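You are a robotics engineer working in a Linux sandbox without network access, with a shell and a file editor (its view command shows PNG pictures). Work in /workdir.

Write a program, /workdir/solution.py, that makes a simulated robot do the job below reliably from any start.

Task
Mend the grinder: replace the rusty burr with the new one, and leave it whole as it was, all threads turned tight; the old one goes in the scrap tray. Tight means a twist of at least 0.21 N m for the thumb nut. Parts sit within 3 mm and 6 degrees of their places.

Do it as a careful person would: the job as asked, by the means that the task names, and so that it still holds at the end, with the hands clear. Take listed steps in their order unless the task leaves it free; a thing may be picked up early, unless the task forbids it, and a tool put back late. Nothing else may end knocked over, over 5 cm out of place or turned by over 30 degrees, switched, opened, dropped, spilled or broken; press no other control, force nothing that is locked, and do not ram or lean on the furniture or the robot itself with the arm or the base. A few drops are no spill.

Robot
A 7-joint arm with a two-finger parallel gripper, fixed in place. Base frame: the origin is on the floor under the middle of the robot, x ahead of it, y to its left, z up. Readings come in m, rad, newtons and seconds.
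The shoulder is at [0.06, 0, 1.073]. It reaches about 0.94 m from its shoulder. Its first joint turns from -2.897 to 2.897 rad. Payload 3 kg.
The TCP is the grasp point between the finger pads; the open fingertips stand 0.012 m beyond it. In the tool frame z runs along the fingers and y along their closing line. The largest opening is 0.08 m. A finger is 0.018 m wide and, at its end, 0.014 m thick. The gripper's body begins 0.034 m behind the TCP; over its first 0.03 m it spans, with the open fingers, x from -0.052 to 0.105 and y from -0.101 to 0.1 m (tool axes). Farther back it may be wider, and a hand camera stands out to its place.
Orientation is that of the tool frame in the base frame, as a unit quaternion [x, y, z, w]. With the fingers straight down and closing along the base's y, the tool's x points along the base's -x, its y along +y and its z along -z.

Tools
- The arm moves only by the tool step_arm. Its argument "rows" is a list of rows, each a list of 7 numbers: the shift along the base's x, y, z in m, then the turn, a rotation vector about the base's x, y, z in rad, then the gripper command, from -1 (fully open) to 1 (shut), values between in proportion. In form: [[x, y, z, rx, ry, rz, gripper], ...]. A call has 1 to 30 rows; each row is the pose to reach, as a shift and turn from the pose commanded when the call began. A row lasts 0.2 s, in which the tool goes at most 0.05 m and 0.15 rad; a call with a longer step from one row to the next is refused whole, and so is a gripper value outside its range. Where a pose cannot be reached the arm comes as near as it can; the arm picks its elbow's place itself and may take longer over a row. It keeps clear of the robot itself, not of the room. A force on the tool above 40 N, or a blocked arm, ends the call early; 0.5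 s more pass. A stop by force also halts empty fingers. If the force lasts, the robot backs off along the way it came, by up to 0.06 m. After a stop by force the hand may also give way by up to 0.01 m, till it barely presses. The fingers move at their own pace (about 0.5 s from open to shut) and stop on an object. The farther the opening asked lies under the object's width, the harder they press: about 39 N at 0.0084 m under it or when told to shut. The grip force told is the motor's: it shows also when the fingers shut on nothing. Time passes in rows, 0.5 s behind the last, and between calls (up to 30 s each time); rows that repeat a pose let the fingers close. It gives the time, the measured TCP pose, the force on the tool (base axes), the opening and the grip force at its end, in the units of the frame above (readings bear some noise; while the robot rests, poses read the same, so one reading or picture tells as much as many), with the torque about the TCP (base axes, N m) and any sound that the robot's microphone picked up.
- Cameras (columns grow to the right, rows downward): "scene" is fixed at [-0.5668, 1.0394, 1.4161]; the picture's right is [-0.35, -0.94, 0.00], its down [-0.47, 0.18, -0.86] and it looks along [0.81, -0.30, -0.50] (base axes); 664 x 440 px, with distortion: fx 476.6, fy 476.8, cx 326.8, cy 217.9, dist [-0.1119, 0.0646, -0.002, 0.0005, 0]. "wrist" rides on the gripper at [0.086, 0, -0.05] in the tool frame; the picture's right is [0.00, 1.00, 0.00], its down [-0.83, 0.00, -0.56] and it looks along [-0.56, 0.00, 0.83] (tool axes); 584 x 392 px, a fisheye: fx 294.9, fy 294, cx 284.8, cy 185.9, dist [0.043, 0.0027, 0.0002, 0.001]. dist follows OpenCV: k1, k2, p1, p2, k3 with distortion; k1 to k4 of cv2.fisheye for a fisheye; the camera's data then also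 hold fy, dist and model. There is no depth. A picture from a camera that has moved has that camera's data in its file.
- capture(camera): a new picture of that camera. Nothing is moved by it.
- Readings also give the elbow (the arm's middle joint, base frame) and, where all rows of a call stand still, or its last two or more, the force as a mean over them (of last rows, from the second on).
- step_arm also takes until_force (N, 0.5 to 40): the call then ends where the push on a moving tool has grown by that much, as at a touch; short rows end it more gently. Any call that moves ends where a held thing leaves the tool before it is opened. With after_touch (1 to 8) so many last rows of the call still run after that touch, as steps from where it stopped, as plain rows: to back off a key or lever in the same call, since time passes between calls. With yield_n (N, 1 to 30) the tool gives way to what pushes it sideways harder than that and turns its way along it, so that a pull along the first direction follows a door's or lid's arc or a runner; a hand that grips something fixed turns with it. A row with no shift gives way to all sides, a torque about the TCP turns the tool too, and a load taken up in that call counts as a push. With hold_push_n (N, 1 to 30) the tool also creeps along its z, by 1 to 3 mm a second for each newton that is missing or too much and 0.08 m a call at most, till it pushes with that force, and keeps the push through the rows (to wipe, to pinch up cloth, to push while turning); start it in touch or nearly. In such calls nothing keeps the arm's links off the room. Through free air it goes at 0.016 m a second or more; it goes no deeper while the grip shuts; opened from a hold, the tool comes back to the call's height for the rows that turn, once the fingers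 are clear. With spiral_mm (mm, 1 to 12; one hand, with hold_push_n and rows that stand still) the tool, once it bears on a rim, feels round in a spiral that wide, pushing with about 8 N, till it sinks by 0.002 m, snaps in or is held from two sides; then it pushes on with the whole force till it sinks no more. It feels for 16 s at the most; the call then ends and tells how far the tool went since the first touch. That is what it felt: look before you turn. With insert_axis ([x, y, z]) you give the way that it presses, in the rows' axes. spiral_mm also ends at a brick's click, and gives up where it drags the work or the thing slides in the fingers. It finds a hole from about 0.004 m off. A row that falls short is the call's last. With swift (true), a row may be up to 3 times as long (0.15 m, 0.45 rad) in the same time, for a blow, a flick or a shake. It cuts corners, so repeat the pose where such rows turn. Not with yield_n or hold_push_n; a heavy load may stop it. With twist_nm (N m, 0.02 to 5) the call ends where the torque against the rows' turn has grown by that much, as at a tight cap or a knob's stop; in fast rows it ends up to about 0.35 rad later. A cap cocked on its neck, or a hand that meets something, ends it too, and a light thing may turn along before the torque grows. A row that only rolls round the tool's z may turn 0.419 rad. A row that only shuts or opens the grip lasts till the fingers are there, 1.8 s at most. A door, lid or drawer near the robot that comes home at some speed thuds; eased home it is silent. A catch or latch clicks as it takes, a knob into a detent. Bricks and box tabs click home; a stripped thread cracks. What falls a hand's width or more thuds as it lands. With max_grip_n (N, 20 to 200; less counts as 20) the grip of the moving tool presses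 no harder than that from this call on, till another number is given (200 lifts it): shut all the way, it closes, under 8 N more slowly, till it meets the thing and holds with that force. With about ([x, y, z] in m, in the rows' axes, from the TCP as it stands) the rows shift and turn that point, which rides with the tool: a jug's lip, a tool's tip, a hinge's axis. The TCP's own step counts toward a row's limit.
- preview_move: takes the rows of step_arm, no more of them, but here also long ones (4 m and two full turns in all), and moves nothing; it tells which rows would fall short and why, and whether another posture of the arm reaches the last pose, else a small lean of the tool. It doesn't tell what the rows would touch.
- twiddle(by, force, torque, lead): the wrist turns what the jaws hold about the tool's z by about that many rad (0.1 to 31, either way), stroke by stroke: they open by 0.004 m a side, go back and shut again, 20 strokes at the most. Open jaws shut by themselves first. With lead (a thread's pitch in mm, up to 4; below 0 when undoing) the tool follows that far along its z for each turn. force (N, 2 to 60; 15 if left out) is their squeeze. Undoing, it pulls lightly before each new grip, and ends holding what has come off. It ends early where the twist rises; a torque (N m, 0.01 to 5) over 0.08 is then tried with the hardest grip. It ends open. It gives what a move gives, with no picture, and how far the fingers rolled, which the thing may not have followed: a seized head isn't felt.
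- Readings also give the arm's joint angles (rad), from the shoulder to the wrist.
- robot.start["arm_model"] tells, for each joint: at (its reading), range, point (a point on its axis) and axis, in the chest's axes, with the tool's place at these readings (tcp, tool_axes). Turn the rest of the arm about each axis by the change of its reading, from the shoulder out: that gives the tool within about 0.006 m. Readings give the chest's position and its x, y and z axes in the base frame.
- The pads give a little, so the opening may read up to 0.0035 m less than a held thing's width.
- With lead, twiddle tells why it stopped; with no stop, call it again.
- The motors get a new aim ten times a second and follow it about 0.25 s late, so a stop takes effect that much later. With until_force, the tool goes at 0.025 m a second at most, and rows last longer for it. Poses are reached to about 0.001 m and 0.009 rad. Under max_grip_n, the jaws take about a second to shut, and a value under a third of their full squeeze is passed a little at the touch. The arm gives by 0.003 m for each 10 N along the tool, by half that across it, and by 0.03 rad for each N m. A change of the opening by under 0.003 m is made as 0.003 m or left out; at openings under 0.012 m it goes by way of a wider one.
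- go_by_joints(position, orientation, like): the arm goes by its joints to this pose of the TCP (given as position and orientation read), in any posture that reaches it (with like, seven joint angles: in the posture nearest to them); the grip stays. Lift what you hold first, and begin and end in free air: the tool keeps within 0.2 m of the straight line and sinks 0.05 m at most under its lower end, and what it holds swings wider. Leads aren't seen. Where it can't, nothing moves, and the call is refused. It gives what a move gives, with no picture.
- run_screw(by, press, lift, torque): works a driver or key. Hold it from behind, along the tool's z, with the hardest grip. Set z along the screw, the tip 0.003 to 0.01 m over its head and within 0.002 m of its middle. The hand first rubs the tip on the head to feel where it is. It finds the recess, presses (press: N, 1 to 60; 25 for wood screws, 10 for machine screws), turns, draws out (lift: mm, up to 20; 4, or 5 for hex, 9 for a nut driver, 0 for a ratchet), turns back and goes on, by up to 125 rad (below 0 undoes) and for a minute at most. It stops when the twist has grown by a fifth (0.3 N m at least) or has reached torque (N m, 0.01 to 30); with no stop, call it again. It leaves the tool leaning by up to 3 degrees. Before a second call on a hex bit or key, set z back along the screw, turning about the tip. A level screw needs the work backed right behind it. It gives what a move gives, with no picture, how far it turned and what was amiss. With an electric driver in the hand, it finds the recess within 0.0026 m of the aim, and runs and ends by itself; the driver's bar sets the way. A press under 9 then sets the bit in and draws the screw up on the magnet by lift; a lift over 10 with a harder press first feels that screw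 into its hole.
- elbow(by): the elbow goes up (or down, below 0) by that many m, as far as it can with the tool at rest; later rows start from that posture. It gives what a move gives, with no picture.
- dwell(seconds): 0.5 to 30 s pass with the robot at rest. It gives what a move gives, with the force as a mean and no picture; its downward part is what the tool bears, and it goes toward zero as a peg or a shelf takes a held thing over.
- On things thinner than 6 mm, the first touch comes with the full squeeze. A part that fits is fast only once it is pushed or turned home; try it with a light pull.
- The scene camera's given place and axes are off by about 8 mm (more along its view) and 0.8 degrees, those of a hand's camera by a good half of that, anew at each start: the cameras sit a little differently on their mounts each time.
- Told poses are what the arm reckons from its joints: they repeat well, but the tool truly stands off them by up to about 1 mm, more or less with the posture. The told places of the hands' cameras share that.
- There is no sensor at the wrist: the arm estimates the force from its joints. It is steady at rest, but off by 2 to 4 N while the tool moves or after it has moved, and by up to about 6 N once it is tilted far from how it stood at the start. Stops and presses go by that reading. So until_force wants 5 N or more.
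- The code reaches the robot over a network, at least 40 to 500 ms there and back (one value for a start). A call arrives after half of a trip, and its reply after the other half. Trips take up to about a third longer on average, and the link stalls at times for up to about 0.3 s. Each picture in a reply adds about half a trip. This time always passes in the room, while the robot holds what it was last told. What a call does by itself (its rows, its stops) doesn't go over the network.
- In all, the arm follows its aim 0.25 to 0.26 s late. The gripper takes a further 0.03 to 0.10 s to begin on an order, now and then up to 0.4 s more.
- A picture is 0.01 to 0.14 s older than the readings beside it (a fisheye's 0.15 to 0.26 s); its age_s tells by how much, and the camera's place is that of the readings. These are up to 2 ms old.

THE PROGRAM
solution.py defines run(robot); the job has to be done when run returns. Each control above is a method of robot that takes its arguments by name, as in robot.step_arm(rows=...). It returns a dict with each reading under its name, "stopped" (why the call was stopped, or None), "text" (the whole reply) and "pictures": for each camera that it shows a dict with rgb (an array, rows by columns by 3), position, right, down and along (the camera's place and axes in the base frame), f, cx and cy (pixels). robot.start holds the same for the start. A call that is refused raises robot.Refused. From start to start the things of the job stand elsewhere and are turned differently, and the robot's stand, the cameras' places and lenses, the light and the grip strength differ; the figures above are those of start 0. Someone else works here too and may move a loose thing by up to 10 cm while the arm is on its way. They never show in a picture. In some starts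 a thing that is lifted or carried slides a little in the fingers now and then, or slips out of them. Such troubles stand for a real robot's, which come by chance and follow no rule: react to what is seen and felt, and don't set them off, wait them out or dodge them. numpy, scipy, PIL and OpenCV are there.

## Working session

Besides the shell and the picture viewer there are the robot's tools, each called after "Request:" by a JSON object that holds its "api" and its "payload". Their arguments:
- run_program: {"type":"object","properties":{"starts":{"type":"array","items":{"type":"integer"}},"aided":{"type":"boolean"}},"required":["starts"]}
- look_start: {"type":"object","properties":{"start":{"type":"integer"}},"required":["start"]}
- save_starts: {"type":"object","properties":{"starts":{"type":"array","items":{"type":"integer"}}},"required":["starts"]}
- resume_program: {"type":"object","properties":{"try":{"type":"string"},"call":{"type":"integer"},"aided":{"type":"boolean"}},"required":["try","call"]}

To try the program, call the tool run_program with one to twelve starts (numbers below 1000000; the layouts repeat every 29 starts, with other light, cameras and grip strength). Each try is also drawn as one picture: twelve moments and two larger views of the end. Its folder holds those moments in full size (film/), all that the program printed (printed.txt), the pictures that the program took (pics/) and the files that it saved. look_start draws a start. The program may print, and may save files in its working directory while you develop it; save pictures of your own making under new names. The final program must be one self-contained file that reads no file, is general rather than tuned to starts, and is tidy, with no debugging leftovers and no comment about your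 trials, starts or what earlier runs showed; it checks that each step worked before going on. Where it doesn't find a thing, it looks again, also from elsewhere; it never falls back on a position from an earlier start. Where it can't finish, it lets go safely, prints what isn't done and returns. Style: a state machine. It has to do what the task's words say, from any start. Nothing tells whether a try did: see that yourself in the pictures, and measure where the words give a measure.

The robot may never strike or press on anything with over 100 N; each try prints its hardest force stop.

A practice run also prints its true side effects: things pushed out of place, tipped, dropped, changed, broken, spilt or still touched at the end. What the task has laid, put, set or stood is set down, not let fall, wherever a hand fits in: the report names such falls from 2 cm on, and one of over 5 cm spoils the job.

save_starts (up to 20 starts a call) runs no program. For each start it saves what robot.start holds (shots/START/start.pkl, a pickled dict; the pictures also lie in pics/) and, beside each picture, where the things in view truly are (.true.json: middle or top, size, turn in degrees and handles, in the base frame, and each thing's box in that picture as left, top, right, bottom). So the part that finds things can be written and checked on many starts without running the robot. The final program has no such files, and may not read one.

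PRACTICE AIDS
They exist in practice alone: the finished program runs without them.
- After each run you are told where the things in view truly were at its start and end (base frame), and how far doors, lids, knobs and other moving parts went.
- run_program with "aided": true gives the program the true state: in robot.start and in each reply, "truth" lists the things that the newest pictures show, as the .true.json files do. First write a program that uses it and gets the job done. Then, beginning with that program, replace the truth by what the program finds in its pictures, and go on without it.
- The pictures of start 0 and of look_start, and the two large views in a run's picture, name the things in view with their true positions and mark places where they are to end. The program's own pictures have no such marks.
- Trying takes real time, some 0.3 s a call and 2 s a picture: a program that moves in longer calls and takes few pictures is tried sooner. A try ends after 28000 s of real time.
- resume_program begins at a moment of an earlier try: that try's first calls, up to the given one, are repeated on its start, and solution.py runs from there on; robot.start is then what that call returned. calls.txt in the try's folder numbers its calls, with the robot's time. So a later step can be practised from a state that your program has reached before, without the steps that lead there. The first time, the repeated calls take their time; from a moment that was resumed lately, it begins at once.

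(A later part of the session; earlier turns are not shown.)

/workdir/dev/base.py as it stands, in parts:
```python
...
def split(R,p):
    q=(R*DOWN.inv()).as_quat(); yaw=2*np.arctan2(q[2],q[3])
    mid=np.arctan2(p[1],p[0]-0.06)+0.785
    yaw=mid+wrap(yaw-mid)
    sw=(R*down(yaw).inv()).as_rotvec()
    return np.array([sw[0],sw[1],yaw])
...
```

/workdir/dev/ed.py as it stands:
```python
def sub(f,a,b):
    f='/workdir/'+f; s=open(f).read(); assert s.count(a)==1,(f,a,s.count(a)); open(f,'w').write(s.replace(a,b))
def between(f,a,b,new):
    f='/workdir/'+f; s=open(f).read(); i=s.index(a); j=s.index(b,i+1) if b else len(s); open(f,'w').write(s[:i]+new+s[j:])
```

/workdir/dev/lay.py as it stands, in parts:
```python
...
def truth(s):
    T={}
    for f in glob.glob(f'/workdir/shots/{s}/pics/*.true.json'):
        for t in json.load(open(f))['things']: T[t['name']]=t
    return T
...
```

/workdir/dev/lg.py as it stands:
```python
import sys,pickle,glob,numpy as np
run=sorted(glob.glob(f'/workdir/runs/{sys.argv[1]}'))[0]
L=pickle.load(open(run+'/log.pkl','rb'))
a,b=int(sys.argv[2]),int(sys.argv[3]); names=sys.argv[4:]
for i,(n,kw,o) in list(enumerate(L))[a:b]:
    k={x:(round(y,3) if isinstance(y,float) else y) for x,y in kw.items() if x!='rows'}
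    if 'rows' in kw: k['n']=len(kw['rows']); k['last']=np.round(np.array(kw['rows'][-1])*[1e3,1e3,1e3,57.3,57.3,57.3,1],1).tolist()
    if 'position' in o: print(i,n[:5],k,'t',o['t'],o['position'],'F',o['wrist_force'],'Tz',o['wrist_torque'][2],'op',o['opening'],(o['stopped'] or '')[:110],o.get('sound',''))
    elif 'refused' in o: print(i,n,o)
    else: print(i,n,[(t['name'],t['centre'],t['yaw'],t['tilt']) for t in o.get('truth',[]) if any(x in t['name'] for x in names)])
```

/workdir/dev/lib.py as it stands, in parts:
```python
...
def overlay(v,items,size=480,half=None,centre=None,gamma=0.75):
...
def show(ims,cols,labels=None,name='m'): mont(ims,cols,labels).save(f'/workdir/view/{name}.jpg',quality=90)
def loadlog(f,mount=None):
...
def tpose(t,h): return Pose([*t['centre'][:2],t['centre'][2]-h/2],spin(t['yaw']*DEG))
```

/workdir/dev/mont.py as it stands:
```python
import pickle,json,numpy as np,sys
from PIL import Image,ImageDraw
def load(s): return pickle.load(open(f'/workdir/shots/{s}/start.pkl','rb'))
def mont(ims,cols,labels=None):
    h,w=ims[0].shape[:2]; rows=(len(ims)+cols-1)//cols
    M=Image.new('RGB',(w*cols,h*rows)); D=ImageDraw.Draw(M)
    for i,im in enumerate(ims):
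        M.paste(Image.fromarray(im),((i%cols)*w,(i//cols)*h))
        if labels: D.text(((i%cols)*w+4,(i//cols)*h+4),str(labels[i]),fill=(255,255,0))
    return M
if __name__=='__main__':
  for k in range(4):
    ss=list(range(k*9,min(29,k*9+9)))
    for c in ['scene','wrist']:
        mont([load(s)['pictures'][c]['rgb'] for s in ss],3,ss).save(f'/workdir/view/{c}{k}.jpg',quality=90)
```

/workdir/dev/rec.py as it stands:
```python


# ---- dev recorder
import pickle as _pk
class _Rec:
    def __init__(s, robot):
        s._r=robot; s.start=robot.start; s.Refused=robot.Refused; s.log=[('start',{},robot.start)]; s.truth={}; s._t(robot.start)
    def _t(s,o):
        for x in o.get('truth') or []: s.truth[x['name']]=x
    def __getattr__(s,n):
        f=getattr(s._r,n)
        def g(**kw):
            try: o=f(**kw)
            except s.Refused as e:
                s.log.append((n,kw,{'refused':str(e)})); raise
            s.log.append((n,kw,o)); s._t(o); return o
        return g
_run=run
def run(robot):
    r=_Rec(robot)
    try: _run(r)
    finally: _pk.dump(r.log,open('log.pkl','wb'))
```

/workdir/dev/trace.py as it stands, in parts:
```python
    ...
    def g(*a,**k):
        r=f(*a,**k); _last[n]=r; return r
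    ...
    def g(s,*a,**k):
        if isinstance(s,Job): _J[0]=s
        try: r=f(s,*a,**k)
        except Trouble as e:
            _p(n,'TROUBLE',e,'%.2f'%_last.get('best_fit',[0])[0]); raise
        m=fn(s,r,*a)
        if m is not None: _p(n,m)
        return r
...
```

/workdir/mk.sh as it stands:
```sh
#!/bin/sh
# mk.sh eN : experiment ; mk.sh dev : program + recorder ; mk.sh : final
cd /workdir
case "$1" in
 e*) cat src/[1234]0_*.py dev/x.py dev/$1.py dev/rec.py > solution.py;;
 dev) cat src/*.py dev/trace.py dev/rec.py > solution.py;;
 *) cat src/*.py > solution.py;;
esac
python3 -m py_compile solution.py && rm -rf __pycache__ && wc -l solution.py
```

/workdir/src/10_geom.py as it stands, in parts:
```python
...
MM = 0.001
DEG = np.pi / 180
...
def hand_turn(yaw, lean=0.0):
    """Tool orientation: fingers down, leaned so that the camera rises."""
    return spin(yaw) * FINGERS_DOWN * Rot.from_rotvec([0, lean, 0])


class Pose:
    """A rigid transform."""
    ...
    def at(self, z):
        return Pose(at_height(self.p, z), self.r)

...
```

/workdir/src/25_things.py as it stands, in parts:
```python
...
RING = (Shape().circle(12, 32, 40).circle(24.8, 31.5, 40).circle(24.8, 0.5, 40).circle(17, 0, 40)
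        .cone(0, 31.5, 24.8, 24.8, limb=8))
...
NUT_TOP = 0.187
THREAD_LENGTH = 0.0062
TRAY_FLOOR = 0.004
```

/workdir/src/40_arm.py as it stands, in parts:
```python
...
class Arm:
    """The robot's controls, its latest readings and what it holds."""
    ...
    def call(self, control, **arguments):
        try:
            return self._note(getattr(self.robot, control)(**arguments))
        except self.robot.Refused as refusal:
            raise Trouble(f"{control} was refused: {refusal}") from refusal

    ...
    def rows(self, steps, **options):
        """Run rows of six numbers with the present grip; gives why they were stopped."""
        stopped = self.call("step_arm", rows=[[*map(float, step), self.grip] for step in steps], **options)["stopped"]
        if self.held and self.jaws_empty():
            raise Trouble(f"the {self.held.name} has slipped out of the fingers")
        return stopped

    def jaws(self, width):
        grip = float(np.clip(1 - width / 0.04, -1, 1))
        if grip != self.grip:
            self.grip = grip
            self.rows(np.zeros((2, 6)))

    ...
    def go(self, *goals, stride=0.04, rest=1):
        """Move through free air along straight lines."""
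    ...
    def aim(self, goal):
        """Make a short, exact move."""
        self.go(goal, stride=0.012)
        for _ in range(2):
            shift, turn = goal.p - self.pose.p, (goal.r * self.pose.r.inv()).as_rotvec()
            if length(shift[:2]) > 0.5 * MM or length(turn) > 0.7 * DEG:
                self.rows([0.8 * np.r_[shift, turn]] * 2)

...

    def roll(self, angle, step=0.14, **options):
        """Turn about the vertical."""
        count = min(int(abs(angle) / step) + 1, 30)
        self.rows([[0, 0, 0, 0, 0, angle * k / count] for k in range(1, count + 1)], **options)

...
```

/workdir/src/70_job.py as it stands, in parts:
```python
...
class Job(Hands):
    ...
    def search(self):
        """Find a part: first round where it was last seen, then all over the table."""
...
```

```bash
cd /workdir && cat > dev/tw.py <<'E'
import pickle,sys,glob
for r in sys.argv[1:]:
  for run in sorted(glob.glob('/workdir/runs/'+r)):
    L=pickle.load(open(run+'/log.pkl','rb')); print(run[-12:])
    for i,(n,kw,o) in enumerate(L):
        if n=='twiddle' and 't' in o:
            print(' ',i,round(kw['by'],1),kw.get('torque'),kw.get('force'),o['t'],o['position'],'q7',o['joint angles'][6],'rolled',o.get('fingers rolled'),o.get('strokes'),'op',o['opening'],o['finger_force'],(o['stopped'] or '')[:60],o.get('sound') or '','F',o['wrist_force'][2])
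E
python3 dev/tw.py 024_start38 024_start25; python3 dev/lg.py 024_start25 44 62 body nut; echo; python3 dev/lg.py 024_start38 56 80 body nut
```

```text
/024_start38
  45 -12.6 0.6 25 153.1 [0.7083, 0.0415, 0.9053] q7 -0.78 rolled -12.566 6 op 0.0428 0.0   F -0.2
  46 -12.6 0.6 25 217.8 [0.7084, 0.0415, 0.9075] q7 -0.766 rolled -12.566 6 op 0.0418 0.1   F 1.1
  47 -12.6 0.6 25 282.2 [0.7084, 0.0419, 0.909] q7 -0.764 rolled -12.566 6 op 0.0418 0.0   F 0.3
  48 -12.6 0.6 25 348.5 [0.7077, 0.0413, 0.9131] q7 -3.496 rolled -12.392 7 op 0.0416 0.0   F 1.0
  50 -12.6 0.6 25 420.3 [0.708, 0.0424, 0.917] q7 -0.937 rolled -12.566 6 op 0.0432 0.0   F 0.2
  51 -12.6 0.6 25 487.3 [0.7074, 0.0412, 0.9206] q7 -0.927 rolled -12.566 6 op 0.042 0.0   F 0.5
  59 -12.6 0.6 25 529.1 [0.6898, 0.0501, 0.9114] q7 -3.634 rolled -3.002 4 op 0.0278 22.3 it has come off its thread and is still held  F -1.0
/024_start25
  46 -12.6 0.6 25 154.0 [0.2729, 0.6588, 0.9084] q7 -0.583 rolled -12.566 6 op 0.0429 0.0   F 1.4
  47 -12.6 0.6 25 216.0 [0.2728, 0.6593, 0.9128] q7 -0.611 rolled -12.566 6 op 0.0418 0.2   F 0.5
  48 -12.6 0.6 25 279.3 [0.2727, 0.6598, 0.9193] q7 -0.621 rolled -12.566 6 op 0.0418 0.1   F -1.0
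  49 -12.6 0.6 25 352.2 [0.2729, 0.6615, 0.9234] q7 -0.89 rolled -10.193 8 op 0.0416 0.1 it turns too hard, or the strokes slip, at about 0.57 N m  F -0.6
  50 -12.6 0.6 25 387.2 [0.2735, 0.6616, 0.9242] q7 -0.866 rolled -3.56 4 op 0.0416 0.1 it turns too hard, or the strokes slip, at about 0.56 N m  F -0.1
  51 -12.6 0.6 25 441.0 [0.2732, 0.6618, 0.9273] q7 -2.438 rolled -5.952 5 op 0.0 27.9 the grip shut on nothing  F 0.4
  61 -12.6 0.6 25 491.8 [0.2753, 0.66, 0.9073] q7 -3.649 rolled -2.286 4 op 0.0273 21.7 the arm has no room for the strokes  F -0.9
44 step_ {'n': 2, 'last': [-0.3, 0.4, 0.0, -0.3, -0.1, -0.1, -0.1]} t 90.1 [0.2726, 0.6591, 0.9307] F [-2.3, -1.3, -0.9] Tz 0.07 op 0.046  
45 step_ {'until_force': 7, 'n': 6, 'last': [0.0, 0.0, -27.5, 0.0, 0.0, 0.0, -0.1]} t 92.0 [0.2718, 0.6599, 0.9031] F [-1.5, -0.8, 0.1] Tz 0.23 op 0.046  
46 twidd {'by': -12.566, 'lead': -1.0, 'force': 25, 'torque': 0.6} t 154.0 [0.2729, 0.6588, 0.9084] F [-1.7, -0.5, 1.4] Tz -0.06 op 0.0429  
47 twidd {'by': -12.566, 'lead': -1.0, 'force': 25, 'torque': 0.6} t 216.0 [0.2728, 0.6593, 0.9128] F [0.0, -0.9, 0.5] Tz 0.06 op 0.0418  
48 twidd {'by': -12.566, 'lead': -1.0, 'force': 25, 'torque': 0.6} t 279.3 [0.2727, 0.6598, 0.9193] F [-0.9, -2.7, -1.0] Tz -0.17 op 0.0418  
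49 twidd {'by': -12.566, 'lead': -1.0, 'force': 25, 'torque': 0.6} t 352.2 [0.2729, 0.6615, 0.9234] F [-1.1, -1.3, -0.6] Tz -0.1 op 0.0416 it turns too hard, or the strokes slip, at about 0.57 N m 
50 twidd {'by': -12.566, 'lead': -1.0, 'force': 25, 'torque': 0.6} t 387.2 [0.2735, 0.6616, 0.9242] F [-2.8, -2.8, -0.1] Tz 0.16 op 0.0416 it turns too hard, or the strokes slip, at about 0.56 N m 
51 twidd {'by': -12.566, 'lead': -1.0, 'force': 25, 'torque': 0.6} t 441.0 [0.2732, 0.6618, 0.9273] F [-3.5, -1.9, 0.4] Tz -0.01 op 0.0 the grip shut on nothing 
52 step_ {'n': 12, 'last': [0.0, 0.0, 0.0, 0.0, 0.0, -90.1, 1.0]} t 444.1 [0.2734, 0.6616, 0.9271] F [-1.4, -0.6, -0.7] Tz 0.1 op 0.0  
53 step_ {'n': 2, 'last': [0.0, 0.0, 0.0, 0.0, 0.0, 0.0, 0.6]} t 445.3 [0.2732, 0.6618, 0.9273] F [-1.3, -0.5, -0.9] Tz 0.04 op 0.0161  
54 step_ {'n': 2, 'last': [0.0, 0.0, 0.0, 0.0, 0.0, 0.0, -0.1]} t 446.6 [0.2732, 0.6617, 0.9272] F [-1.4, -0.6, -0.7] Tz 0.03 op 0.046  
55 step_ {'n': 4, 'last': [0.0, 0.0, 33.0, 0.0, 0.0, 0.0, -0.1]} t 448.1 [0.2726, 0.6615, 0.96] F [-2.3, -0.6, -0.4] Tz -0.17 op 0.046  
56 elbow {'by': 0.2} t 449.3 [0.2729, 0.6614, 0.9595] F [-2.4, -2.2, 1.0] Tz -0.1 op 0.046  
57 step_ {'n': 8, 'last': [-0.6, -1.9, -9.3, -0.0, -1.6, -23.0, -0.1]} t 451.6 [0.2725, 0.6594, 0.9507] F [-2.2, -0.3, -0.5] Tz -0.07 op 0.046  
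58 capture [('hand grinder body', [0.274, 0.66, 0.81], -37.0, 0), ('thumb nut', [0.274, 0.66, 0.904], -110.0, 0)]
59 step_ {'n': 3, 'last': [0.8, 1.7, -20.0, 0.0, 0.3, -0.2, -0.1]} t 453.2 [0.273, 0.6613, 0.9304] F [-2.5, -0.6, 1.2] Tz 0.03 op 0.046  
60 step_ {'until_force': 7, 'n': 6, 'last': [0.0, 0.0, -27.2, 0.0, 0.0, 0.0, -0.1]} t 455.1 [0.273, 0.6614, 0.9026] F [-1.7, -0.3, 1.1] Tz 0.02 op 0.046  
61 twidd {'by': -12.566, 'lead': -1.0, 'force': 25, 'torque': 0.6} t 491.8 [0.2753, 0.66, 0.9073] F [4.6, 3.3, -0.9] Tz 0.02 op 0.0273 the arm has no room for the strokes 

56 capture [('hand grinder body', [0.708, 0.041, 0.81], -43.0, 0), ('thumb nut', [0.708, 0.041, 0.904], -110.0, 0)]
57 step_ {'n': 3, 'last': [-1.0, 0.8, -20.0, 0.1, 0.2, -0.1, -0.1]} t 495.1 [0.7077, 0.0423, 0.9299] F [0.3, -0.1, 1.3] Tz 0.08 op 0.046  
58 step_ {'until_force': 7, 'n': 6, 'last': [0.0, 0.0, -26.8, 0.0, 0.0, 0.0, -0.1]} t 497.1 [0.708, 0.0425, 0.9036] F [-0.7, -0.4, 1.6] Tz 0.19 op 0.046  
59 twidd {'by': -12.566, 'lead': -1.0, 'force': 25, 'torque': 0.6} t 529.1 [0.6898, 0.0501, 0.9114] F [0.0, 0.0, -1.0] Tz -0.1 op 0.0278 it has come off its thread and is still held 
60 step_ {'n': 21, 'last': [0.0, 0.0, 0.0, 0.0, 0.0, -166.9, 0.6]} t 534.1 [0.6899, 0.0498, 0.9115] F [0.6, -0.6, -0.8] Tz 0.0 op 0.0278  
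61 step_ {'n': 2, 'last': [0.0, 0.0, 0.0, 0.0, 0.0, 0.0, 0.6]} t 535.2 [0.6899, 0.0498, 0.9116] F [0.8, -0.2, -1.1] Tz 0.05 op 0.0278  
62 step_ {'until_force': 11, 'n': 3, 'last': [0.0, 0.0, 14.5, 0.0, 0.0, 0.0, 0.6]} t 536.8 [0.6896, 0.05, 0.9264] F [-1.2, -1.6, -1.4] Tz 0.0 op 0.0278  
63 elbow {'by': 0.2} t 539.5 [0.6897, 0.0504, 0.9265] F [0.7, -0.2, -0.9] Tz 0.06 op 0.0278  
64 capture [('hand grinder body', [0.69, 0.053, 0.81], 106.0, 0), ('thumb nut', [0.69, 0.047, 0.925], -128.0, 1)]
65 step_ {'n': 19, 'last': [-109.0, 49.3, -175.5, 3.3, -3.8, -97.3, 0.6]} t 544.5 [0.58, 0.1008, 0.7558] F [-0.3, -0.2, 0.4] Tz 0.04 op 0.0278 stopped in row 19: the force on the tool passed its limit at 103 N (the readings are from after the stop); the 
66 step_ {'n': 16, 'last': [0.0, 0.0, 204.3, 0.0, 0.0, 0.0, 0.6]} t 548.5 [0.5808, 0.1005, 0.96] F [1.4, -1.1, -0.5] Tz -0.18 op 0.0278  
67 elbow {'by': 0.2} t 549.6 [0.5808, 0.1005, 0.9599] F [1.4, -1.2, -0.5] Tz -0.17 op 0.0278  
68 capture [('hand grinder body', [0.69, 0.053, 0.81], 106.0, 0), ('thumb nut', [0.578, 0.101, 0.959], 135.0, 3)]
69 step_ {'n': 2, 'last': [0.0, 0.0, 0.2, 0.0, 0.0, 0.0, 0.6]} t 552.5 [0.5808, 0.1005, 0.9599] F [1.3, -1.2, -0.4] Tz -0.18 op 0.0278  
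70 elbow {'by': 0.2} t 553.6 [0.5808, 0.1005, 0.9599] F [1.3, -1.1, -0.5] Tz -0.18 op 0.0278  
71 step_ {'n': 8, 'last': [23.8, -177.0, 150.2, 3.8, 21.4, 3.2, 0.6]} t 556.0 [0.6041, -0.0771, 1.1102] F [0.3, -1.0, -0.4] Tz 0.0 op 0.0278  
72 capture [('hand grinder body', [0.69, 0.053, 0.81], 106.0, 0), ('thumb nut', [0.601, -0.077, 1.11], 137.0, 18)]
73 step_ {'n': 9, 'last': [-34.1, 283.1, -0.1, -0.1, 0.1, 30.4, 0.6]} t 559.0 [0.5706, 0.2062, 1.1101] F [0.0, -1.3, -0.7] Tz -0.01 op 0.0278  
74 capture [('hand grinder body', [0.69, 0.053, 0.81], 106.0, 0), ('thumb nut', [0.568, 0.205, 1.11], 167.0, 18)]
75 step_ {'n': 9, 'last': [-172.0, 227.2, 0.0, 0.1, -0.1, 29.8, 0.6]} t 562.0 [0.3984, 0.4334, 1.11] F [-0.1, -1.6, -0.8] Tz -0.03 op 0.0276  
76 capture [('hand grinder body', [0.69, 0.053, 0.81], 106.0, 0), ('thumb nut', [0.396, 0.431, 1.11], -163.0, 18)]
77 step_ {'n': 9, 'last': [-261.9, 111.2, 0.1, 0.1, 0.1, 30.0, 0.6]} t 565.0 [0.1362, 0.5448, 1.1101] F [0.0, -0.5, -1.2] Tz -0.06 op 0.0276  
78 capture [('hand grinder body', [0.69, 0.053, 0.81], 106.0, 0), ('thumb nut', [0.136, 0.542, 1.11], -132.0, 18)]
79 step_ {'n': 9, 'last': [-282.2, -34.8, 0.0, 0.0, -0.0, 30.0, 0.6]} t 568.0 [-0.1459, 0.5099, 1.1103] F [-0.4, -1.1, -0.5] Tz -0.03 op 0.0276  
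```

```bash
cd /workdir && grep -n "nut_twist" runs/024_start29/trace.txt | head -3; grep -n "nut_twist" runs/024_start17/trace.txt | head -3
```

```text
108:#291 nut_twist 0.03
109:#294 nut_twist 0.00
110:#297 nut_twist -0.04
100:#277 nut_twist -0.19
101:#280 nut_twist -0.06
102:#283 nut_twist 0.14
```

```bash
cd /workdir && python3 - <<'E'
import pickle,numpy as np
for r,idx in(('024_start38',range(44,64)),('024_start25',range(45,67)),('024_start29',range(44,50)),('024_start17',range(44,53))):
    L=pickle.load(open(f'runs/{r}/log.pkl','rb')); print(r)
    for i in idx:
        n,kw,o=L[i]
        if n=='capture': continue
        print(i,n[:5],o['position'][2],o.get('fingers rolled'),o['wrist_force'][2],[(t['centre'],t['yaw'],t['tilt']) for t in o.get('truth',[]) if t['name'] in('thumb nut','hand grinder body')],(o['stopped'] or '')[:30])
E
python3 dev/lg.py 024_start29 286 304; cat dev/x.py; cat dev/e16.py
```

```text
024_start38
44 step_ 0.9031 None 1.4 [([0.708, 0.041, 0.81], -46.0, 0), ([0.708, 0.041, 0.898], -46.0, 0)] 
45 twidd 0.9053 -12.566 -0.2 [([0.708, 0.041, 0.81], -46.0, 0), ([0.708, 0.041, 0.9], -56.0, 0)] 
46 twidd 0.9075 -12.566 1.1 [([0.708, 0.041, 0.81], -46.0, 0), ([0.708, 0.041, 0.902], -55.0, 0)] 
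47 twidd 0.909 -12.566 0.3 [([0.708, 0.042, 0.81], -46.0, 0), ([0.708, 0.042, 0.904], -55.0, 0)] 
48 twidd 0.9131 -12.392 1.0 [([0.708, 0.041, 0.81], -44.0, 0), ([0.708, 0.041, 0.904], -112.0, 0)] 
49 step_ 0.9133 None 0.7 [([0.708, 0.041, 0.81], -44.0, 0), ([0.708, 0.041, 0.904], -112.0, 0)] 
50 twidd 0.917 -12.566 0.2 [([0.707, 0.041, 0.81], -43.0, 0), ([0.707, 0.041, 0.904], -111.0, 0)] 
51 twidd 0.9206 -12.566 0.5 [([0.708, 0.041, 0.81], -43.0, 0), ([0.708, 0.041, 0.904], -110.0, 0)] 
52 step_ 0.9599 None 0.0 [([0.708, 0.041, 0.81], -43.0, 0), ([0.708, 0.041, 0.904], -110.0, 0)] 
53 elbow 0.9597 None -0.1 [([0.708, 0.041, 0.81], -43.0, 0), ([0.708, 0.041, 0.904], -110.0, 0)] 
54 step_ 0.9598 None 0.0 [([0.708, 0.041, 0.81], -43.0, 0), ([0.708, 0.041, 0.904], -110.0, 0)] 
55 step_ 0.9506 None -1.0 [([0.708, 0.041, 0.81], -43.0, 0), ([0.708, 0.041, 0.904], -110.0, 0)] 
57 step_ 0.9299 None 1.3 [([0.708, 0.041, 0.81], -43.0, 0), ([0.708, 0.041, 0.904], -110.0, 0)] 
58 step_ 0.9036 None 1.6 [([0.708, 0.041, 0.81], -43.0, 0), ([0.708, 0.041, 0.904], -110.0, 0)] 
59 twidd 0.9114 -3.002 -1.0 [([0.69, 0.053, 0.81], 106.0, 0), ([0.691, 0.053, 0.911], 40.0, 1)] it has come off its thread and
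60 step_ 0.9115 None -0.8 [([0.69, 0.053, 0.81], 106.0, 0), ([0.69, 0.047, 0.911], -127.0, 1)] 
61 step_ 0.9116 None -1.1 [([0.69, 0.053, 0.81], 106.0, 0), ([0.69, 0.047, 0.911], -127.0, 1)] 
62 step_ 0.9264 None -1.4 [([0.69, 0.053, 0.81], 106.0, 0), ([0.689, 0.047, 0.926], -127.0, 1)] 
63 elbow 0.9265 None -0.9 [([0.69, 0.053, 0.81], 106.0, 0), ([0.69, 0.048, 0.925], -128.0, 1)] 
024_start25
45 step_ 0.9031 None 0.1 [([0.272, 0.659, 0.81], -37.0, 0), ([0.272, 0.659, 0.898], -37.0, 0)] 
46 twidd 0.9084 -12.566 1.4 [([0.272, 0.659, 0.81], -37.0, 0), ([0.272, 0.659, 0.9], -48.0, 0)] 
47 twidd 0.9128 -12.566 0.5 [([0.272, 0.659, 0.81], -37.0, 0), ([0.272, 0.659, 0.902], -47.0, 0)] 
48 twidd 0.9193 -12.566 -1.0 [([0.273, 0.659, 0.81], -37.0, 0), ([0.273, 0.659, 0.904], -47.0, 0)] 
49 twidd 0.9234 -10.193 -0.6 [([0.273, 0.66, 0.81], -37.0, 0), ([0.273, 0.66, 0.904], -106.0, 0)] it turns too hard, or the stro
50 twidd 0.9242 -3.56 -0.1 [([0.274, 0.66, 0.81], -37.0, 0), ([0.274, 0.66, 0.904], -106.0, 0)] it turns too hard, or the stro
51 twidd 0.9273 -5.952 0.4 [([0.274, 0.66, 0.81], -37.0, 0), ([0.274, 0.66, 0.904], -105.0, 0)] the grip shut on nothing
52 step_ 0.9271 None -0.7 [([0.274, 0.66, 0.81], -37.0, 0), ([0.274, 0.66, 0.904], -110.0, 0)] 
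53 step_ 0.9273 None -0.9 [([0.274, 0.66, 0.81], -37.0, 0), ([0.274, 0.66, 0.904], -110.0, 0)] 
54 step_ 0.9272 None -0.7 [([0.274, 0.66, 0.81], -37.0, 0), ([0.274, 0.66, 0.904], -110.0, 0)] 
55 step_ 0.96 None -0.4 [([0.274, 0.66, 0.81], -37.0, 0), ([0.274, 0.66, 0.904], -110.0, 0)] 
56 elbow 0.9595 None 1.0 [([0.274, 0.66, 0.81], -37.0, 0), ([0.274, 0.66, 0.904], -110.0, 0)] 
57 step_ 0.9507 None -0.5 [([0.274, 0.66, 0.81], -37.0, 0), ([0.274, 0.66, 0.904], -110.0, 0)] 
59 step_ 0.9304 None 1.2 [([0.274, 0.66, 0.81], -37.0, 0), ([0.274, 0.66, 0.904], -110.0, 0)] 
60 step_ 0.9026 None 1.1 [([0.274, 0.66, 0.81], -37.0, 0), ([0.274, 0.66, 0.904], -110.0, 0)] 
61 twidd 0.9073 -2.286 -0.9 [([0.272, 0.66, 0.81], -8.0, 0), ([0.272, 0.659, 0.904], -57.0, 0)] the arm has no room for the st
62 step_ 0.9071 None 1.1 [([0.269, 0.657, 0.81], -11.0, 0), ([0.269, 0.657, 0.904], 132.0, 0)] 
63 step_ 0.9072 None 1.3 [([0.269, 0.657, 0.81], -11.0, 0), ([0.269, 0.657, 0.904], 132.0, 0)] 
64 step_ 0.9074 None -0.7 [([0.267, 0.657, 0.81], -12.0, 0), ([0.268, 0.657, 0.904], 132.0, 0)] stopped in row 2: the force on
65 step_ 0.9596 None -20.8 [([0.267, 0.659, 0.863], -13.0, 0), ([0.267, 0.66, 0.956], 132.0, 0)] 
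66 elbow 0.9589 None -23.1 [([0.27, 0.659, 0.863], -14.0, 1), ([0.271, 0.66, 0.956], 130.0, 1)] 
024_start29
44 step_ 0.9028 None 0.8 [([0.402, 0.523, 0.81], -11.0, 0), ([0.402, 0.523, 0.898], -11.0, 0)] 
45 twidd 0.9047 -12.566 0.8 [([0.402, 0.523, 0.81], -11.0, 0), ([0.402, 0.523, 0.9], -10.0, 0)] 
46 step_ 0.9048 None 0.5 [([0.402, 0.523, 0.81], -11.0, 0), ([0.402, 0.523, 0.9], -10.0, 0)] 
47 twidd 0.9069 -12.566 0.0 [([0.402, 0.523, 0.81], -11.0, 0), ([0.402, 0.523, 0.902], -12.0, 0)] 
48 twidd 0.9091 -12.566 1.5 [([0.402, 0.523, 0.81], -11.0, 0), ([0.402, 0.523, 0.904], -10.0, 0)] 
49 twidd 0.9141 -2.618 -0.1 [([0.402, 0.523, 0.81], -11.0, 0), ([0.402, 0.523, 0.909], 140.0, 3)] it has come off its thread and
024_start17
44 step_ 0.9034 None 1.7 [([0.305, 0.615, 0.81], -31.0, 0), ([0.305, 0.615, 0.898], -31.0, 0)] 
45 twidd 0.905 -12.566 0.3 [([0.305, 0.615, 0.81], -31.0, 0), ([0.305, 0.615, 0.9], -30.0, 0)] 
46 twidd 0.9061 -12.566 -0.4 [([0.305, 0.615, 0.81], -31.0, 0), ([0.305, 0.615, 0.902], -26.0, 0)] 
47 twidd 0.9086 -12.566 1.7 [([0.305, 0.615, 0.81], -31.0, 0), ([0.305, 0.615, 0.904], -21.0, 0)] 
48 twidd 0.914 -2.967 -0.6 [([0.305, 0.615, 0.81], -31.0, 0), ([0.305, 0.615, 0.91], 149.0, 2)] it has come off its thread and
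49 step_ 0.9142 None -0.8 [([0.305, 0.615, 0.81], -31.0, 0), ([0.305, 0.616, 0.91], -7.0, 2)] 
50 step_ 0.9139 None -1.1 [([0.305, 0.615, 0.81], -31.0, 0), ([0.305, 0.616, 0.909], -7.0, 2)] 
51 step_ 0.9268 None 0.0 [([0.305, 0.615, 0.81], -31.0, 0), ([0.304, 0.616, 0.923], -7.0, 2)] 
52 elbow 0.9269 None 0.4 [([0.305, 0.615, 0.81], -31.0, 0), ([0.304, 0.616, 0.923], -7.0, 2)] 
286 twidd {'by': 12.566, 'lead': 1.0, 'force': 25, 'torque': 0.3} t 813.5 [0.4039, 0.526, 0.9055] F [-0.2, 0.6, 0.1] Tz -0.03 op 0.0419  
287 twidd {'by': 12.566, 'lead': 1.0, 'force': 25, 'torque': 0.3} t 865.3 [0.404, 0.5263, 0.9036] F [0.1, 0.8, 1.7] Tz 0.04 op 0.0419  
288 twidd {'by': 12.566, 'lead': 1.0, 'force': 25, 'torque': 0.3} t 901.4 [0.404, 0.5253, 0.9022] F [-0.8, 1.5, 1.4] Tz -0.01 op 0.0419 the twist at the wrist rose to the torque asked for 
289 step_ {'n': 2, 'last': [0.0, 0.0, 0.0, 0.0, 0.0, 0.0, 0.6]} t 902.7 [0.404, 0.5253, 0.9022] F [-1.3, 1.7, 1.4] Tz 0.04 op 0.0268  
290 step_ {'twist_nm': 0.328, 'n': 29, 'last': [0.0, 0.0, 0.0, 0.0, 0.0, -20.0, 0.6]} t 904.0 [0.404, 0.5253, 0.9022] F [-1.2, 2.1, 1.2] Tz 0.0 op 0.0268 stopped in row 3: the torque grew by the amount asked; the commanded pose is now the measured one 
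291 step_ {'n': 2, 'last': [0.0, 0.0, 0.0, 0.0, 0.0, 0.0, -0.1]} t 905.3 [0.404, 0.5253, 0.9022] F [-0.7, 1.9, 1.2] Tz -0.03 op 0.0458  
292 step_ {'n': 2, 'last': [0.0, 0.0, 0.0, 0.0, 0.0, 0.0, 0.6]} t 906.6 [0.404, 0.5253, 0.9022] F [-1.3, 2.3, 1.1] Tz 0.18 op 0.0268  
293 step_ {'twist_nm': 0.168, 'n': 29, 'last': [0.0, 0.0, 0.0, 0.0, 0.0, -20.0, 0.6]} t 907.9 [0.404, 0.5253, 0.9022] F [-0.9, 2.1, 1.3] Tz -0.03 op 0.0268 stopped in row 3: the torque grew by the amount asked; the commanded pose is now the measured one 
294 step_ {'n': 2, 'last': [0.0, 0.0, 0.0, 0.0, 0.0, 0.0, -0.1]} t 909.2 [0.404, 0.5253, 0.9022] F [-0.7, 1.8, 1.4] Tz -0.03 op 0.0458  
295 step_ {'n': 2, 'last': [0.0, 0.0, 0.0, 0.0, 0.0, 0.0, 0.6]} t 910.5 [0.404, 0.5252, 0.9022] F [0.0, 1.8, 0.9] Tz -0.12 op 0.0268  
296 step_ {'twist_nm': 0.468, 'n': 29, 'last': [0.0, 0.0, 0.0, 0.0, 0.0, -20.0, 0.6]} t 912.0 [0.404, 0.5252, 0.9022] F [-0.3, 1.8, -0.1] Tz -0.07 op 0.0268 stopped in row 3: the torque grew by the amount asked; the commanded pose is now the measured one 
297 step_ {'n': 2, 'last': [0.0, 0.0, 0.0, 0.0, 0.0, 0.0, -0.1]} t 913.3 [0.404, 0.5252, 0.9022] F [0.2, 1.7, 0.0] Tz -0.03 op 0.0458  
298 step_ {'n': 2, 'last': [0.0, 0.0, 0.0, 0.0, 0.0, 0.0, 0.6]} t 914.6 [0.404, 0.5252, 0.9022] F [-0.4, 1.5, 0.3] Tz 0.11 op 0.0268  
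299 step_ {'twist_nm': 0.238, 'n': 29, 'last': [0.0, 0.0, 0.0, 0.0, 0.0, -20.0, 0.6]} t 915.8 [0.404, 0.5252, 0.9022] F [0.9, 2.4, 0.3] Tz -0.18 op 0.0268 stopped in row 3: the torque grew by the amount asked; the commanded pose is now the measured one 
300 step_ {'n': 2, 'last': [0.0, 0.0, 0.0, 0.0, 0.0, 0.0, -0.1]} t 917.1 [0.404, 0.5252, 0.9022] F [0.6, 1.4, 0.3] Tz -0.04 op 0.0458  
301 step_ {'n': 2, 'last': [0.0, 0.0, 0.0, 0.0, 0.0, 0.0, 0.6]} t 918.5 [0.404, 0.5252, 0.9022] F [-0.4, 1.5, 0.4] Tz 0.13 op 0.0268  
302 step_ {'twist_nm': 0.208, 'n': 29, 'last': [0.0, 0.0, 0.0, 0.0, 0.0, -20.0, 0.6]} t 919.6 [0.404, 0.5252, 0.9022] F [-0.1, 0.7, 0.7] Tz 0.16 op 0.0268 stopped in row 2: the torque grew by the amount asked; the commanded pose is now the measured one 
303 step_ {'n': 2, 'last': [0.0, 0.0, 0.0, 0.0, 0.0, 0.0, -0.1]} t 921.0 [0.404, 0.5252, 0.9022] F [0.3, 1.3, 0.3] Tz -0.03 op 0.0458  
np.set_printoptions(precision=2,suppress=True,linewidth=200)
def st(a,tag,ref=None):
    o=a.reply
    d=a.pose.p*1e3 if ref is None else (a.pose.p-ref.p)*1e3
    print(tag,'#%d'%(len(a.robot.log)-1),d,'F',o['wrist_force'],'T',o['wrist_torque'],'op',o['opening'],o['stopped'] or '')
def tr(a,*ns):
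    for n in ns:
        t=a.robot.truth.get(n); print('    ',n,t and (t['centre'],t['yaw'],t['tilt'],t['foot_top_z']))
def P(xy,z,yaw,lean=0): return Pose([xy[0],xy[1],z],hand_turn(yaw,lean))
def hop(a,g,z=0.97): a.go(a.pose.at(z),g.at(z),g)
def run(robot):
    a=Arm(robot)
    B=np.arange(-20,101,30)*DEG
    if bearing(a.pose.p)>40*DEG: B=B[::-1]
    for b in B:
        a.go(Pose(at_height(SHOULDER+0.56*heading(b),1.13),hand_turn(b,0.3)),stride=.045,rest=2); a.look()
```

```bash
cd /workdir && cat > dev/x.py <<'E'
np.set_printoptions(precision=2,suppress=True,linewidth=200)
def last(a): return [o for _,_,o in a.robot.log if 'position' in o][-1]
def st(a,tag,*ns):
    o=last(a)
    print(tag,'#%d'%(len(a.robot.log)-1),a.pose.p*1e3,'q7 %.2f'%a.wrist,'F',o['wrist_force'],'Tz',o['wrist_torque'][2],'op',o['opening'],(o['stopped'] or '')[:50],o.get('sound') or '',*[(lambda t:t and (t['centre'],t['yaw'],t['tilt']))(a.robot.truth.get(n)) for n in ns])
NB=('thumb nut','hand grinder body')
def P(xy,z,yaw,lean=0): return Pose([xy[0],xy[1],z],hand_turn(yaw,lean))
def hop(a,g,z=0.97): a.go(a.pose.at(z),g.at(z),g)
E
cat > dev/e17.py <<'E'
def run(robot):
    a=Arm(robot); a.grip=0.
    a.aim(a.pose.at(.909)); a.roll(-2.0); a.jaws(.016); st(a,'grip',*NB)
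    for k in range(11):
        a.roll(25*DEG); st(a,'roll',*NB)
        z=a.pose.p[2]
        a.rows([[0,0,.003,0,0,0]]*3); st(a,'   pull','thumb nut')
        if a.pose.p[2]>z+.0025: break
        a.rows([[0,0,-.003,0,0,0]]*2)
E
./mk.sh e17
```

```text
677 solution.py
```

Request:
{"api": "resume_program", "payload": {"try": "024_start25", "call": 48, "aided": true}}

```text
start 25: the program ran to its end; ended at 288 s after 5 calls; force stops 0; side effects: mill nut is still touched; picture: runs/025_start25/film.png
truly, at the start (base frame, m): hand grinder body middle [0.272, 0.659, 0.81], turned -37.0 degrees; new burr middle [0.131, 0.712, 0.735], turned 108.0 degrees; ring burr middle [0.272, 0.659, 0.82], turned -37.0 degrees; bean hopper middle [0.272, 0.659, 0.852], turned -37.0 degrees; grinder crank middle [0.306, 0.633, 0.895], turned -37.0 degrees; thumb nut middle [0.272, 0.659, 0.898], turned -37.0 degrees; mill scrap top [0.024, 0.775, 0.724], turned -39.0 degrees; grinder parts board middle [0.537, 0.541, 0.73], turned -18.0 degrees
truly, at the end (base frame, m): hand grinder body middle [0.273, 0.659, 0.81], turned -37.0 degrees; new burr middle [0.131, 0.712, 0.735], turned 108.0 degrees; ring burr middle [0.273, 0.659, 0.82], turned -37.0 degrees; bean hopper middle [0.273, 0.659, 0.852], turned -37.0 degrees; grinder crank middle [0.308, 0.632, 0.892], turned -37.0 degrees; thumb nut middle [0.272, 0.659, 0.907], turned -22.0 degrees; rusty burr middle [0.273, 0.659, 0.819], turned -37.0 degrees; mill scrap top [0.024, 0.775, 0.724], turned -39.0 degrees; scrap tray middle [0.024, 0.775, 0.734], turned -39.0 degrees; grinder parts board middle [0.537, 0.541, 0.73], turned -18.0 degrees
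grip #3 [272.8 659.5 909. ] q7 1.23 F [0.9, -2.4, 0.5] Tz -0.09 op 0.0273   ([0.273, 0.659, 0.904], -47.0, 0) ([0.273, 0.659, 0.81], -37.0, 0)
roll #4 [272.8 660.  909.2] q7 0.82 F [-1.0, -2.4, 1.7] Tz -0.04 op 0.0271   ([0.272, 0.659, 0.904], -22.0, 0) ([0.273, 0.659, 0.81], -37.0, 0)
   pull #5 [273.  659.9 911.9] q7 0.82 F [-1.3, -1.6, 0.1] Tz -0.07 op 0.0271   ([0.272, 0.659, 0.907], -22.0, 0)
```

```bash
cd /workdir && python3 - <<'E'
import sys; sys.path.insert(0,'dev')
from ed import *
between('src/40_arm.py','    def roll(self',None,'''    def roll(self, angle, rise=0.0):
        """Turn about the vertical."""
        count = int(abs(angle) / 0.14) + 1
        self.rows([[0, 0, rise * k / count, 0, 0, angle * k / count] for k in range(1, count + 1)])

    def tug(self):
        """Pull lightly; gives whether what is gripped comes along."""
        z = self.pose.p[2]
        self.rows([[0, 0, 3 * MM, 0, 0, 0]] * 2)
        came = self.pose.p[2] - z > 2 * MM
        if not came:
            self.rows([[0, 0, -3 * MM, 0, 0, 0]])
        return came

    def raise_elbow(self):
        with suppress(Trouble):
            self.call("elbow", by=0.2)

    def screw(self, turns):
        """Screw down what stands between the open jaws, and unwind the wrist; gives why it stopped."""
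        wrist = self.wrist
        reply = self.call("twiddle", by=2 * np.pi * turns, lead=PITCH / MM, force=25, torque=0.3)
        self.grip = float(np.clip(1 - self.opening / 0.04, -1, 1))
        if abs(self.wrist - wrist) > 0.3:
            self.roll(self.wrist - wrist)
        return reply["stopped"]
''')
sub('src/25_things.py','THREAD_LENGTH = 0.0062\n','THREAD_LENGTH = 0.0062\nPITCH = 0.001\n')
E
cat > dev/e18.py <<'E'
def run(robot):
    a=Arm(robot); a.grip=-0.15
    a.roll(-np.pi/2); st(a,'start',*NB)
    for k in range(14):
        a.jaws(.016); a.roll(np.pi,.0005); 
        if k<2 or k>10: st(a,'roll',*NB)
        z=a.pose.p[2]
        a.rows([[0,0,.003,0,0,0]]*2); print('  dz %.1f F %s'%((a.pose.p[2]-z)*1e3,last(a)['wrist_force']))
        if a.pose.p[2]>z+.0022: break
        a.rows([[0,0,-.003,0,0,0]]); a.jaws(.038); a.roll(-np.pi)
    st(a,'end',*NB)
E
./mk.sh e18; sed -n '20,110p' runs/024_start29/trace.txt | grep -v "== done\|parking"
```

```text
687 solution.py
#77 follow_body 0.82 [401.8 523.2 719.8] -10.3 | err [-0.2  0.2 -0.2] 0.7
#82 follow_hold hopper 0.65 off [-0.1 -0.3 -0.5] lean -0.8  0.7 | err [ 0.   0.3 -0.1] tilt 0 dyaw 1.2
#85 lower 6.0 [559.9 540.5 768.5]
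#88 follow_part hopper True 0.85 [559.6 540.5 744.2] tilt 0.4 | err [-0.4  0.5  0.2] tilt 0 dyaw 0.2
#91 follow_body 0.80 [402.  522.8 719.8] -10.4 | err [ 0.  -0.2 -0.2] 0.6
#97 take_off TROUBLE the ring burr has slipped out of the fingers 0.80
#105 inspect_seat ring burr True 0.76 amiss False [401.2 523.6 819.6] tilt 1.3 | err [ 0.2 -0.4 -0.4] tilt 0
#108 follow_body 0.63 [402.  523.  719.8] -10.3 | err [-0.   0.  -0.2] 0.7
#113 follow_hold ring burr 0.44 off [ 1.7  0.7 -0.7] lean 42.8  5.1 | err [-0.2  0.5 -0.7] tilt 2
#116 lower 6.4 [358.  399.1 743.1]
#119 follow_part ring burr True 0.65 [358.9 404.7 735.6] tilt 0.1 | err [ 0.9  0.7 -0.4] tilt 0
#122 follow_body 0.68 [404.4 525.9 719.8] -14.6 | err [ 0.4 -0.1 -0.2] 0.4
#128 follow_hold rusty burr 0.70 off [0.6 0.2 1.1] lean 48.7  15.0 | err [ 0.4 -0.1  1.3] tilt 14
#131 lower 3.9 [236.  693.6 745.6]
#134 follow_part rusty burr True 0.72 [234.2 692.2 739.4] tilt 0.3 | err [0.2 0.2 0.4] tilt 0
#137 follow_part new burr True 0.78 [460.1 409.  735.1] tilt 0.3 | err [ 0.1 -0.   0.1] tilt 0
#143 follow_hold new burr 0.89 off [ 0.4 -0.1  0.9] lean 48.2  0.2 | err [0.8 0.  1.6] tilt 0
#143 follow_body 0.81 [403.7 526.  719.8] -14.2 | err [-0.3  0.  -0.2] 0.8
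#148 lower 5.3 [403.6 526.5 826.2]
#154 inspect_seat new burr True 0.62 amiss False [403.5 526.2 818.1] tilt 1.4 | err [ 0.5 -0.8 -0.9] tilt 0
#157 follow_part ring burr True 0.62 [358.7 404.5 735.5] tilt 0.6 | err [ 0.7  0.5 -0.5] tilt 0
#164 follow_hold ring burr 0.75 off [-0.4 -0.7  1.6] lean 53.3  5.2 | err [-0.9 -0.2  1.8] tilt 1
#164 follow_body 0.77 [403.7 526.  719.8] -14.3 | err [-0.3  0.  -0.2] 0.7
#165 follow_hold ring burr 0.77 off [-0.6 -0.8  1.8] lean 54.9  6.8 | err [-1.2 -0.4  1.1] tilt 1
#168 lower 6.0 [360.7 401.3 742. ]
#171 follow_part ring burr True 0.65 [361.6 401.5 735.7] tilt 0.2 | err [ 0.6  0.5 -0.3] tilt 0
#173 follow_part ring burr True 0.66 [361.6 401.4 735.5] tilt 0.7 | err [ 0.6  0.4 -0.5] tilt 0
#180 follow_hold ring burr 0.70 off [ 0.  -0.1  0.2] lean 47.2  0.7 | err [ 1.   0.1 -0.7] tilt 1
#180 follow_body 0.77 [403.8 526.2 719.8] -14.2 | err [-0.2  0.2 -0.2] 0.8
#183 lower 4.6 [403.9 526.4 826.2]
#189 inspect_seat ring burr True 0.70 amiss False [402.7 525.7 819.7] tilt 1.5 | err [-0.3 -0.3 -0.3] tilt 0
#192 follow_part hopper True 0.83 [559.6 540.3 744.3] tilt 0.4 | err [-0.4  0.3  0.3] tilt 0 dyaw 0.1
#198 follow_hold hopper 0.68 off [-0.1 -0.1 -0.5] lean -1.2  1.3 | err [-0.1 -0.  -0.3] tilt 1 dyaw 0.4
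#198 follow_body 0.68 [403.3 526.1 719.8] -14.6 | err [-0.7  0.1 -0.2] 0.4
#201 lower 4.3 [403.4 526.3 876.6]
#207 inspect_seat hopper True 0.83 amiss False [403.8 526.4 852.5] tilt 0.1 | err [-0.2 -0.6  0.5] tilt 0 dyaw 0.7
#210 follow_part crank True 0.64 [442.3 698.5 738. ] tilt 0.5 | err [ 0.3 -1.5 -1. ] tilt 0 dyaw -0.8
#215 follow_hold crank 0.73 off [-0.5  0.1 -0.3] lean 0.1  0.2 | err [-2.1  0.4 -1.7] tilt 0 dyaw -0.5
#215 follow_body 0.74 [403.4 526.6 719.8] -14.2 | err [-0.6  0.6 -0.2] 0.8
#219 lower 2.3 [403.1 526.7 888.4]
#225 inspect_seat crank True 0.61 amiss True [447.8 514.7 893.1] tilt 8.1 | err [-0.2 -0.3  0.1] tilt 9 dyaw 0.0
#228 follow_body 0.78 [403.5 526.5 719.8] -14.8 | err [-0.5  0.5 -0.2] 0.2
#234 follow_hold crank 0.65 off [-0.2  0.1 -2.4] lean 7.9  8.1 | err [-3.1  0.6 -2.1] tilt 9 dyaw -0.7
#234 follow_body 0.80 [403.2 526.7 719.8] -14.5 | err [-0.8  0.7 -0.2] 0.5
#235 follow_hold crank 0.76 off [-0.6  0.2 -2.7] lean 8.3  8.5 | err [-3.6  0.6 -2.6] tilt 9 dyaw -0.7
#238 lower 3.4 [380.4 379.7 733.9]
#241 follow_part crank True 0.57 [385.4 334.7 738. ] tilt 0.3 | err [ 0.4  0.7 -1. ] tilt 0 dyaw 1.2
#243 follow_part crank True 0.71 [385.5 335.4 737.5] tilt 0.3 | err [ 0.5  1.4 -1.5] tilt 0 dyaw 1.0
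#250 follow_hold crank 0.69 off [-0.7  0.1 -0.6] lean 3.1  3.0 | err [-1.4  1.   0.1] tilt 5 dyaw 0.2
#250 follow_body 0.50 [402.6 526.6 719.8] -13.7 | err [-1.4  0.6 -0.2] 1.3
#254 lower 3.6 [403.4 526.8 890. ]
#260 inspect_seat crank True 0.64 amiss False [447.1 514.7 892.4] tilt 5.8 | err [ 0.1 -0.3  0.4] tilt 6 dyaw 0.2
#263 follow_part thumb nut True 0.68 [260.4 520.2 728.1] tilt 0.3 | err [ 0.4  0.2 -0.9] tilt 0
#268 follow_hold thumb nut 0.75 off [ 0.1 -0.6 -0.1] lean 0.5  0.4 | err [-0.3 -0.3 -0.3] tilt 0
#268 follow_body 0.66 [403.5 526.7 719.8] -14.9 | err [-0.5  0.7 -0.2] 0.1
#271 lower 3.5 [403.6 527.6 908.6]
#278 inspect_seat thumb nut True 0.65 amiss False [404.  526.2 902.4] tilt 0.6 | err [ 0.   0.2 -0.6] tilt 0
#281 follow_body 0.66 [403.7 526.6 719.8] -15.4 | err [-0.3  0.6 -0.2] -0.4
#291 nut_twist 0.03
#294 nut_twist 0.00
#297 nut_twist -0.04
```

Request:
{"api": "resume_program", "payload": {"try": "024_start25", "call": 45, "aided": true}}

```text
start 25: the program ran to its end; ended at 307 s after 85 calls; force stops 0; side effects: none; picture: runs/026_start25/film.png
truly, at the start (base frame, m): hand grinder body middle [0.272, 0.659, 0.81], turned -37.0 degrees; new burr middle [0.131, 0.712, 0.735], turned 108.0 degrees; ring burr middle [0.272, 0.659, 0.82], turned -37.0 degrees; bean hopper middle [0.272, 0.659, 0.852], turned -37.0 degrees; grinder crank middle [0.306, 0.633, 0.895], turned -37.0 degrees; thumb nut middle [0.272, 0.659, 0.898], turned -37.0 degrees; mill scrap top [0.024, 0.775, 0.724], turned -39.0 degrees; grinder parts board middle [0.537, 0.541, 0.73], turned -18.0 degrees
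truly, at the end (base frame, m): hand grinder body middle [0.272, 0.659, 0.81], turned -37.0 degrees; new burr middle [0.131, 0.712, 0.735], turned 108.0 degrees; ring burr middle [0.272, 0.659, 0.82], turned -37.0 degrees; bean hopper middle [0.272, 0.659, 0.852], turned -37.0 degrees; grinder crank middle [0.307, 0.632, 0.892], turned -37.0 degrees; thumb nut middle [0.272, 0.659, 0.904], turned -34.0 degrees; rusty burr middle [0.272, 0.659, 0.819], turned -37.0 degrees; mill scrap top [0.024, 0.775, 0.724], turned -39.0 degrees; scrap tray middle [0.024, 0.775, 0.734], turned -39.0 degrees; grinder parts board middle [0.537, 0.541, 0.73], turned -18.0 degrees
start #1 [272.1 659.5 903.3] q7 0.89 F [-1.8, -1.3, -0.9] Tz -0.15 op 0.046   ([0.272, 0.659, 0.898], -37.0, 0) ([0.272, 0.659, 0.81], -37.0, 0)
roll #3 [272.7 659.1 904.5] q7 -2.02 F [0.3, -1.8, 1.3] Tz -0.08 op 0.0275   ([0.272, 0.659, 0.898], 143.0, 0) ([0.272, 0.659, 0.81], -37.0, 0)
  dz 0.0 F [0.7, 0.5, -4.3]
roll #9 [272.8 659.3 905. ] q7 -2.02 F [1.0, -0.6, 2.7] Tz 0.06 op 0.0275   ([0.272, 0.659, 0.899], -36.0, 0) ([0.272, 0.659, 0.81], -37.0, 0)
  dz 0.0 F [1.6, 1.8, -2.9]
  dz 0.0 F [1.4, 1.4, -0.9]
  dz 0.0 F [1.7, 0.2, -2.0]
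  dz 0.0 F [-1.4, -4.1, -4.4]
  dz 0.0 F [-1.7, -2.9, -3.3]
  dz 0.0 F [-1.7, -3.0, -4.7]
  dz 0.0 F [2.6, 1.6, -3.5]
  dz 0.0 F [1.5, 2.4, -2.5]
  dz 0.1 F [0.9, 1.1, -3.5]
  dz 0.1 F [2.2, 0.4, -3.1]
roll #69 [272.2 659.  909.7] q7 -2.02 F [-3.9, -6.5, 2.7] Tz -0.05 op 0.0275   ([0.272, 0.659, 0.904], -33.0, 0) ([0.272, 0.659, 0.81], -37.0, 0)
  dz 0.0 F [-3.2, -4.8, -3.4]
roll #75 [272.7 659.5 910.1] q7 -2.03 F [-0.9, -0.5, 2.5] Tz 0.02 op 0.0275   ([0.272, 0.659, 0.904], 148.0, 0) ([0.272, 0.659, 0.81], -37.0, 0)
  dz 1.4 F [1.7, 0.2, -0.9]
roll #81 [272.3 659.1 910.7] q7 -2.02 F [-2.6, -2.0, 3.6] Tz 0.02 op 0.0275   ([0.272, 0.659, 0.904], -33.0, 0) ([0.272, 0.659, 0.81], -37.0, 0)
  dz 1.8 F [-2.0, -2.8, -0.3]
end #85 [272.1 659.8 909.9] q7 0.89 F [-2.3, -1.4, -0.2] Tz 0.06 op 0.0374   ([0.272, 0.659, 0.904], -34.0, 0) ([0.272, 0.659, 0.81], -37.0, 0)
```

```bash
cd /workdir && grep -h "follow_hold ring" runs/02[34]*/trace.txt; cat > dev/t5.py <<'E'
exec(open('/workdir/dev/lib.py').read())
import re
ims=[];lab=[]
for run,idx in(('024_start29',(113,164,180)),('023_start37',(101,148))):
    V,m,T=loadlog(run)
    m.error=np.array(re.search(r'mount \[(.*)\]',open(f'/workdir/runs/{run}/trace.txt').read()).group(1).split(),float)*1e-3
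    for i in idx:
        v=V[i]; t=v.truth['ring burr']; p=tpose(t,.032)
        ims.append(overlay(v,[(RING,p)],420)); lab.append(f'{i} tilt {t["tilt"]}')
show(ims,3,lab)
E
python3 dev/t5.py
```

```text
#101 follow_hold ring burr 0.52 off [-0.4 -0.4 -1.4] lean 49.5  1.7 | err [-0.  -1.5 -1.3] tilt 0
#148 follow_hold ring burr 0.64 off [-0.5  0.   1.8] lean 50.1  2.0 | err [ 0.6 -1.  -1. ] tilt 0
#98 follow_hold ring burr 0.63 off [ 0.1 -0.  -0.8] lean 48.8  1.1 | err [-0.   0.4 -0. ] tilt 0
#160 follow_hold ring burr 0.61 off [-0.4 -0.3  0.5] lean 48.8  0.5 | err [0.8 0.3 0.5] tilt 0
#113 follow_hold ring burr 0.44 off [ 1.7  0.7 -0.7] lean 42.8  5.1 | err [-0.2  0.5 -0.7] tilt 2
#164 follow_hold ring burr 0.75 off [-0.4 -0.7  1.6] lean 53.3  5.2 | err [-0.9 -0.2  1.8] tilt 1
#165 follow_hold ring burr 0.77 off [-0.6 -0.8  1.8] lean 54.9  6.8 | err [-1.2 -0.4  1.1] tilt 1
#180 follow_hold ring burr 0.70 off [ 0.  -0.1  0.2] lean 47.2  0.7 | err [ 1.   0.1 -0.7] tilt 1
```

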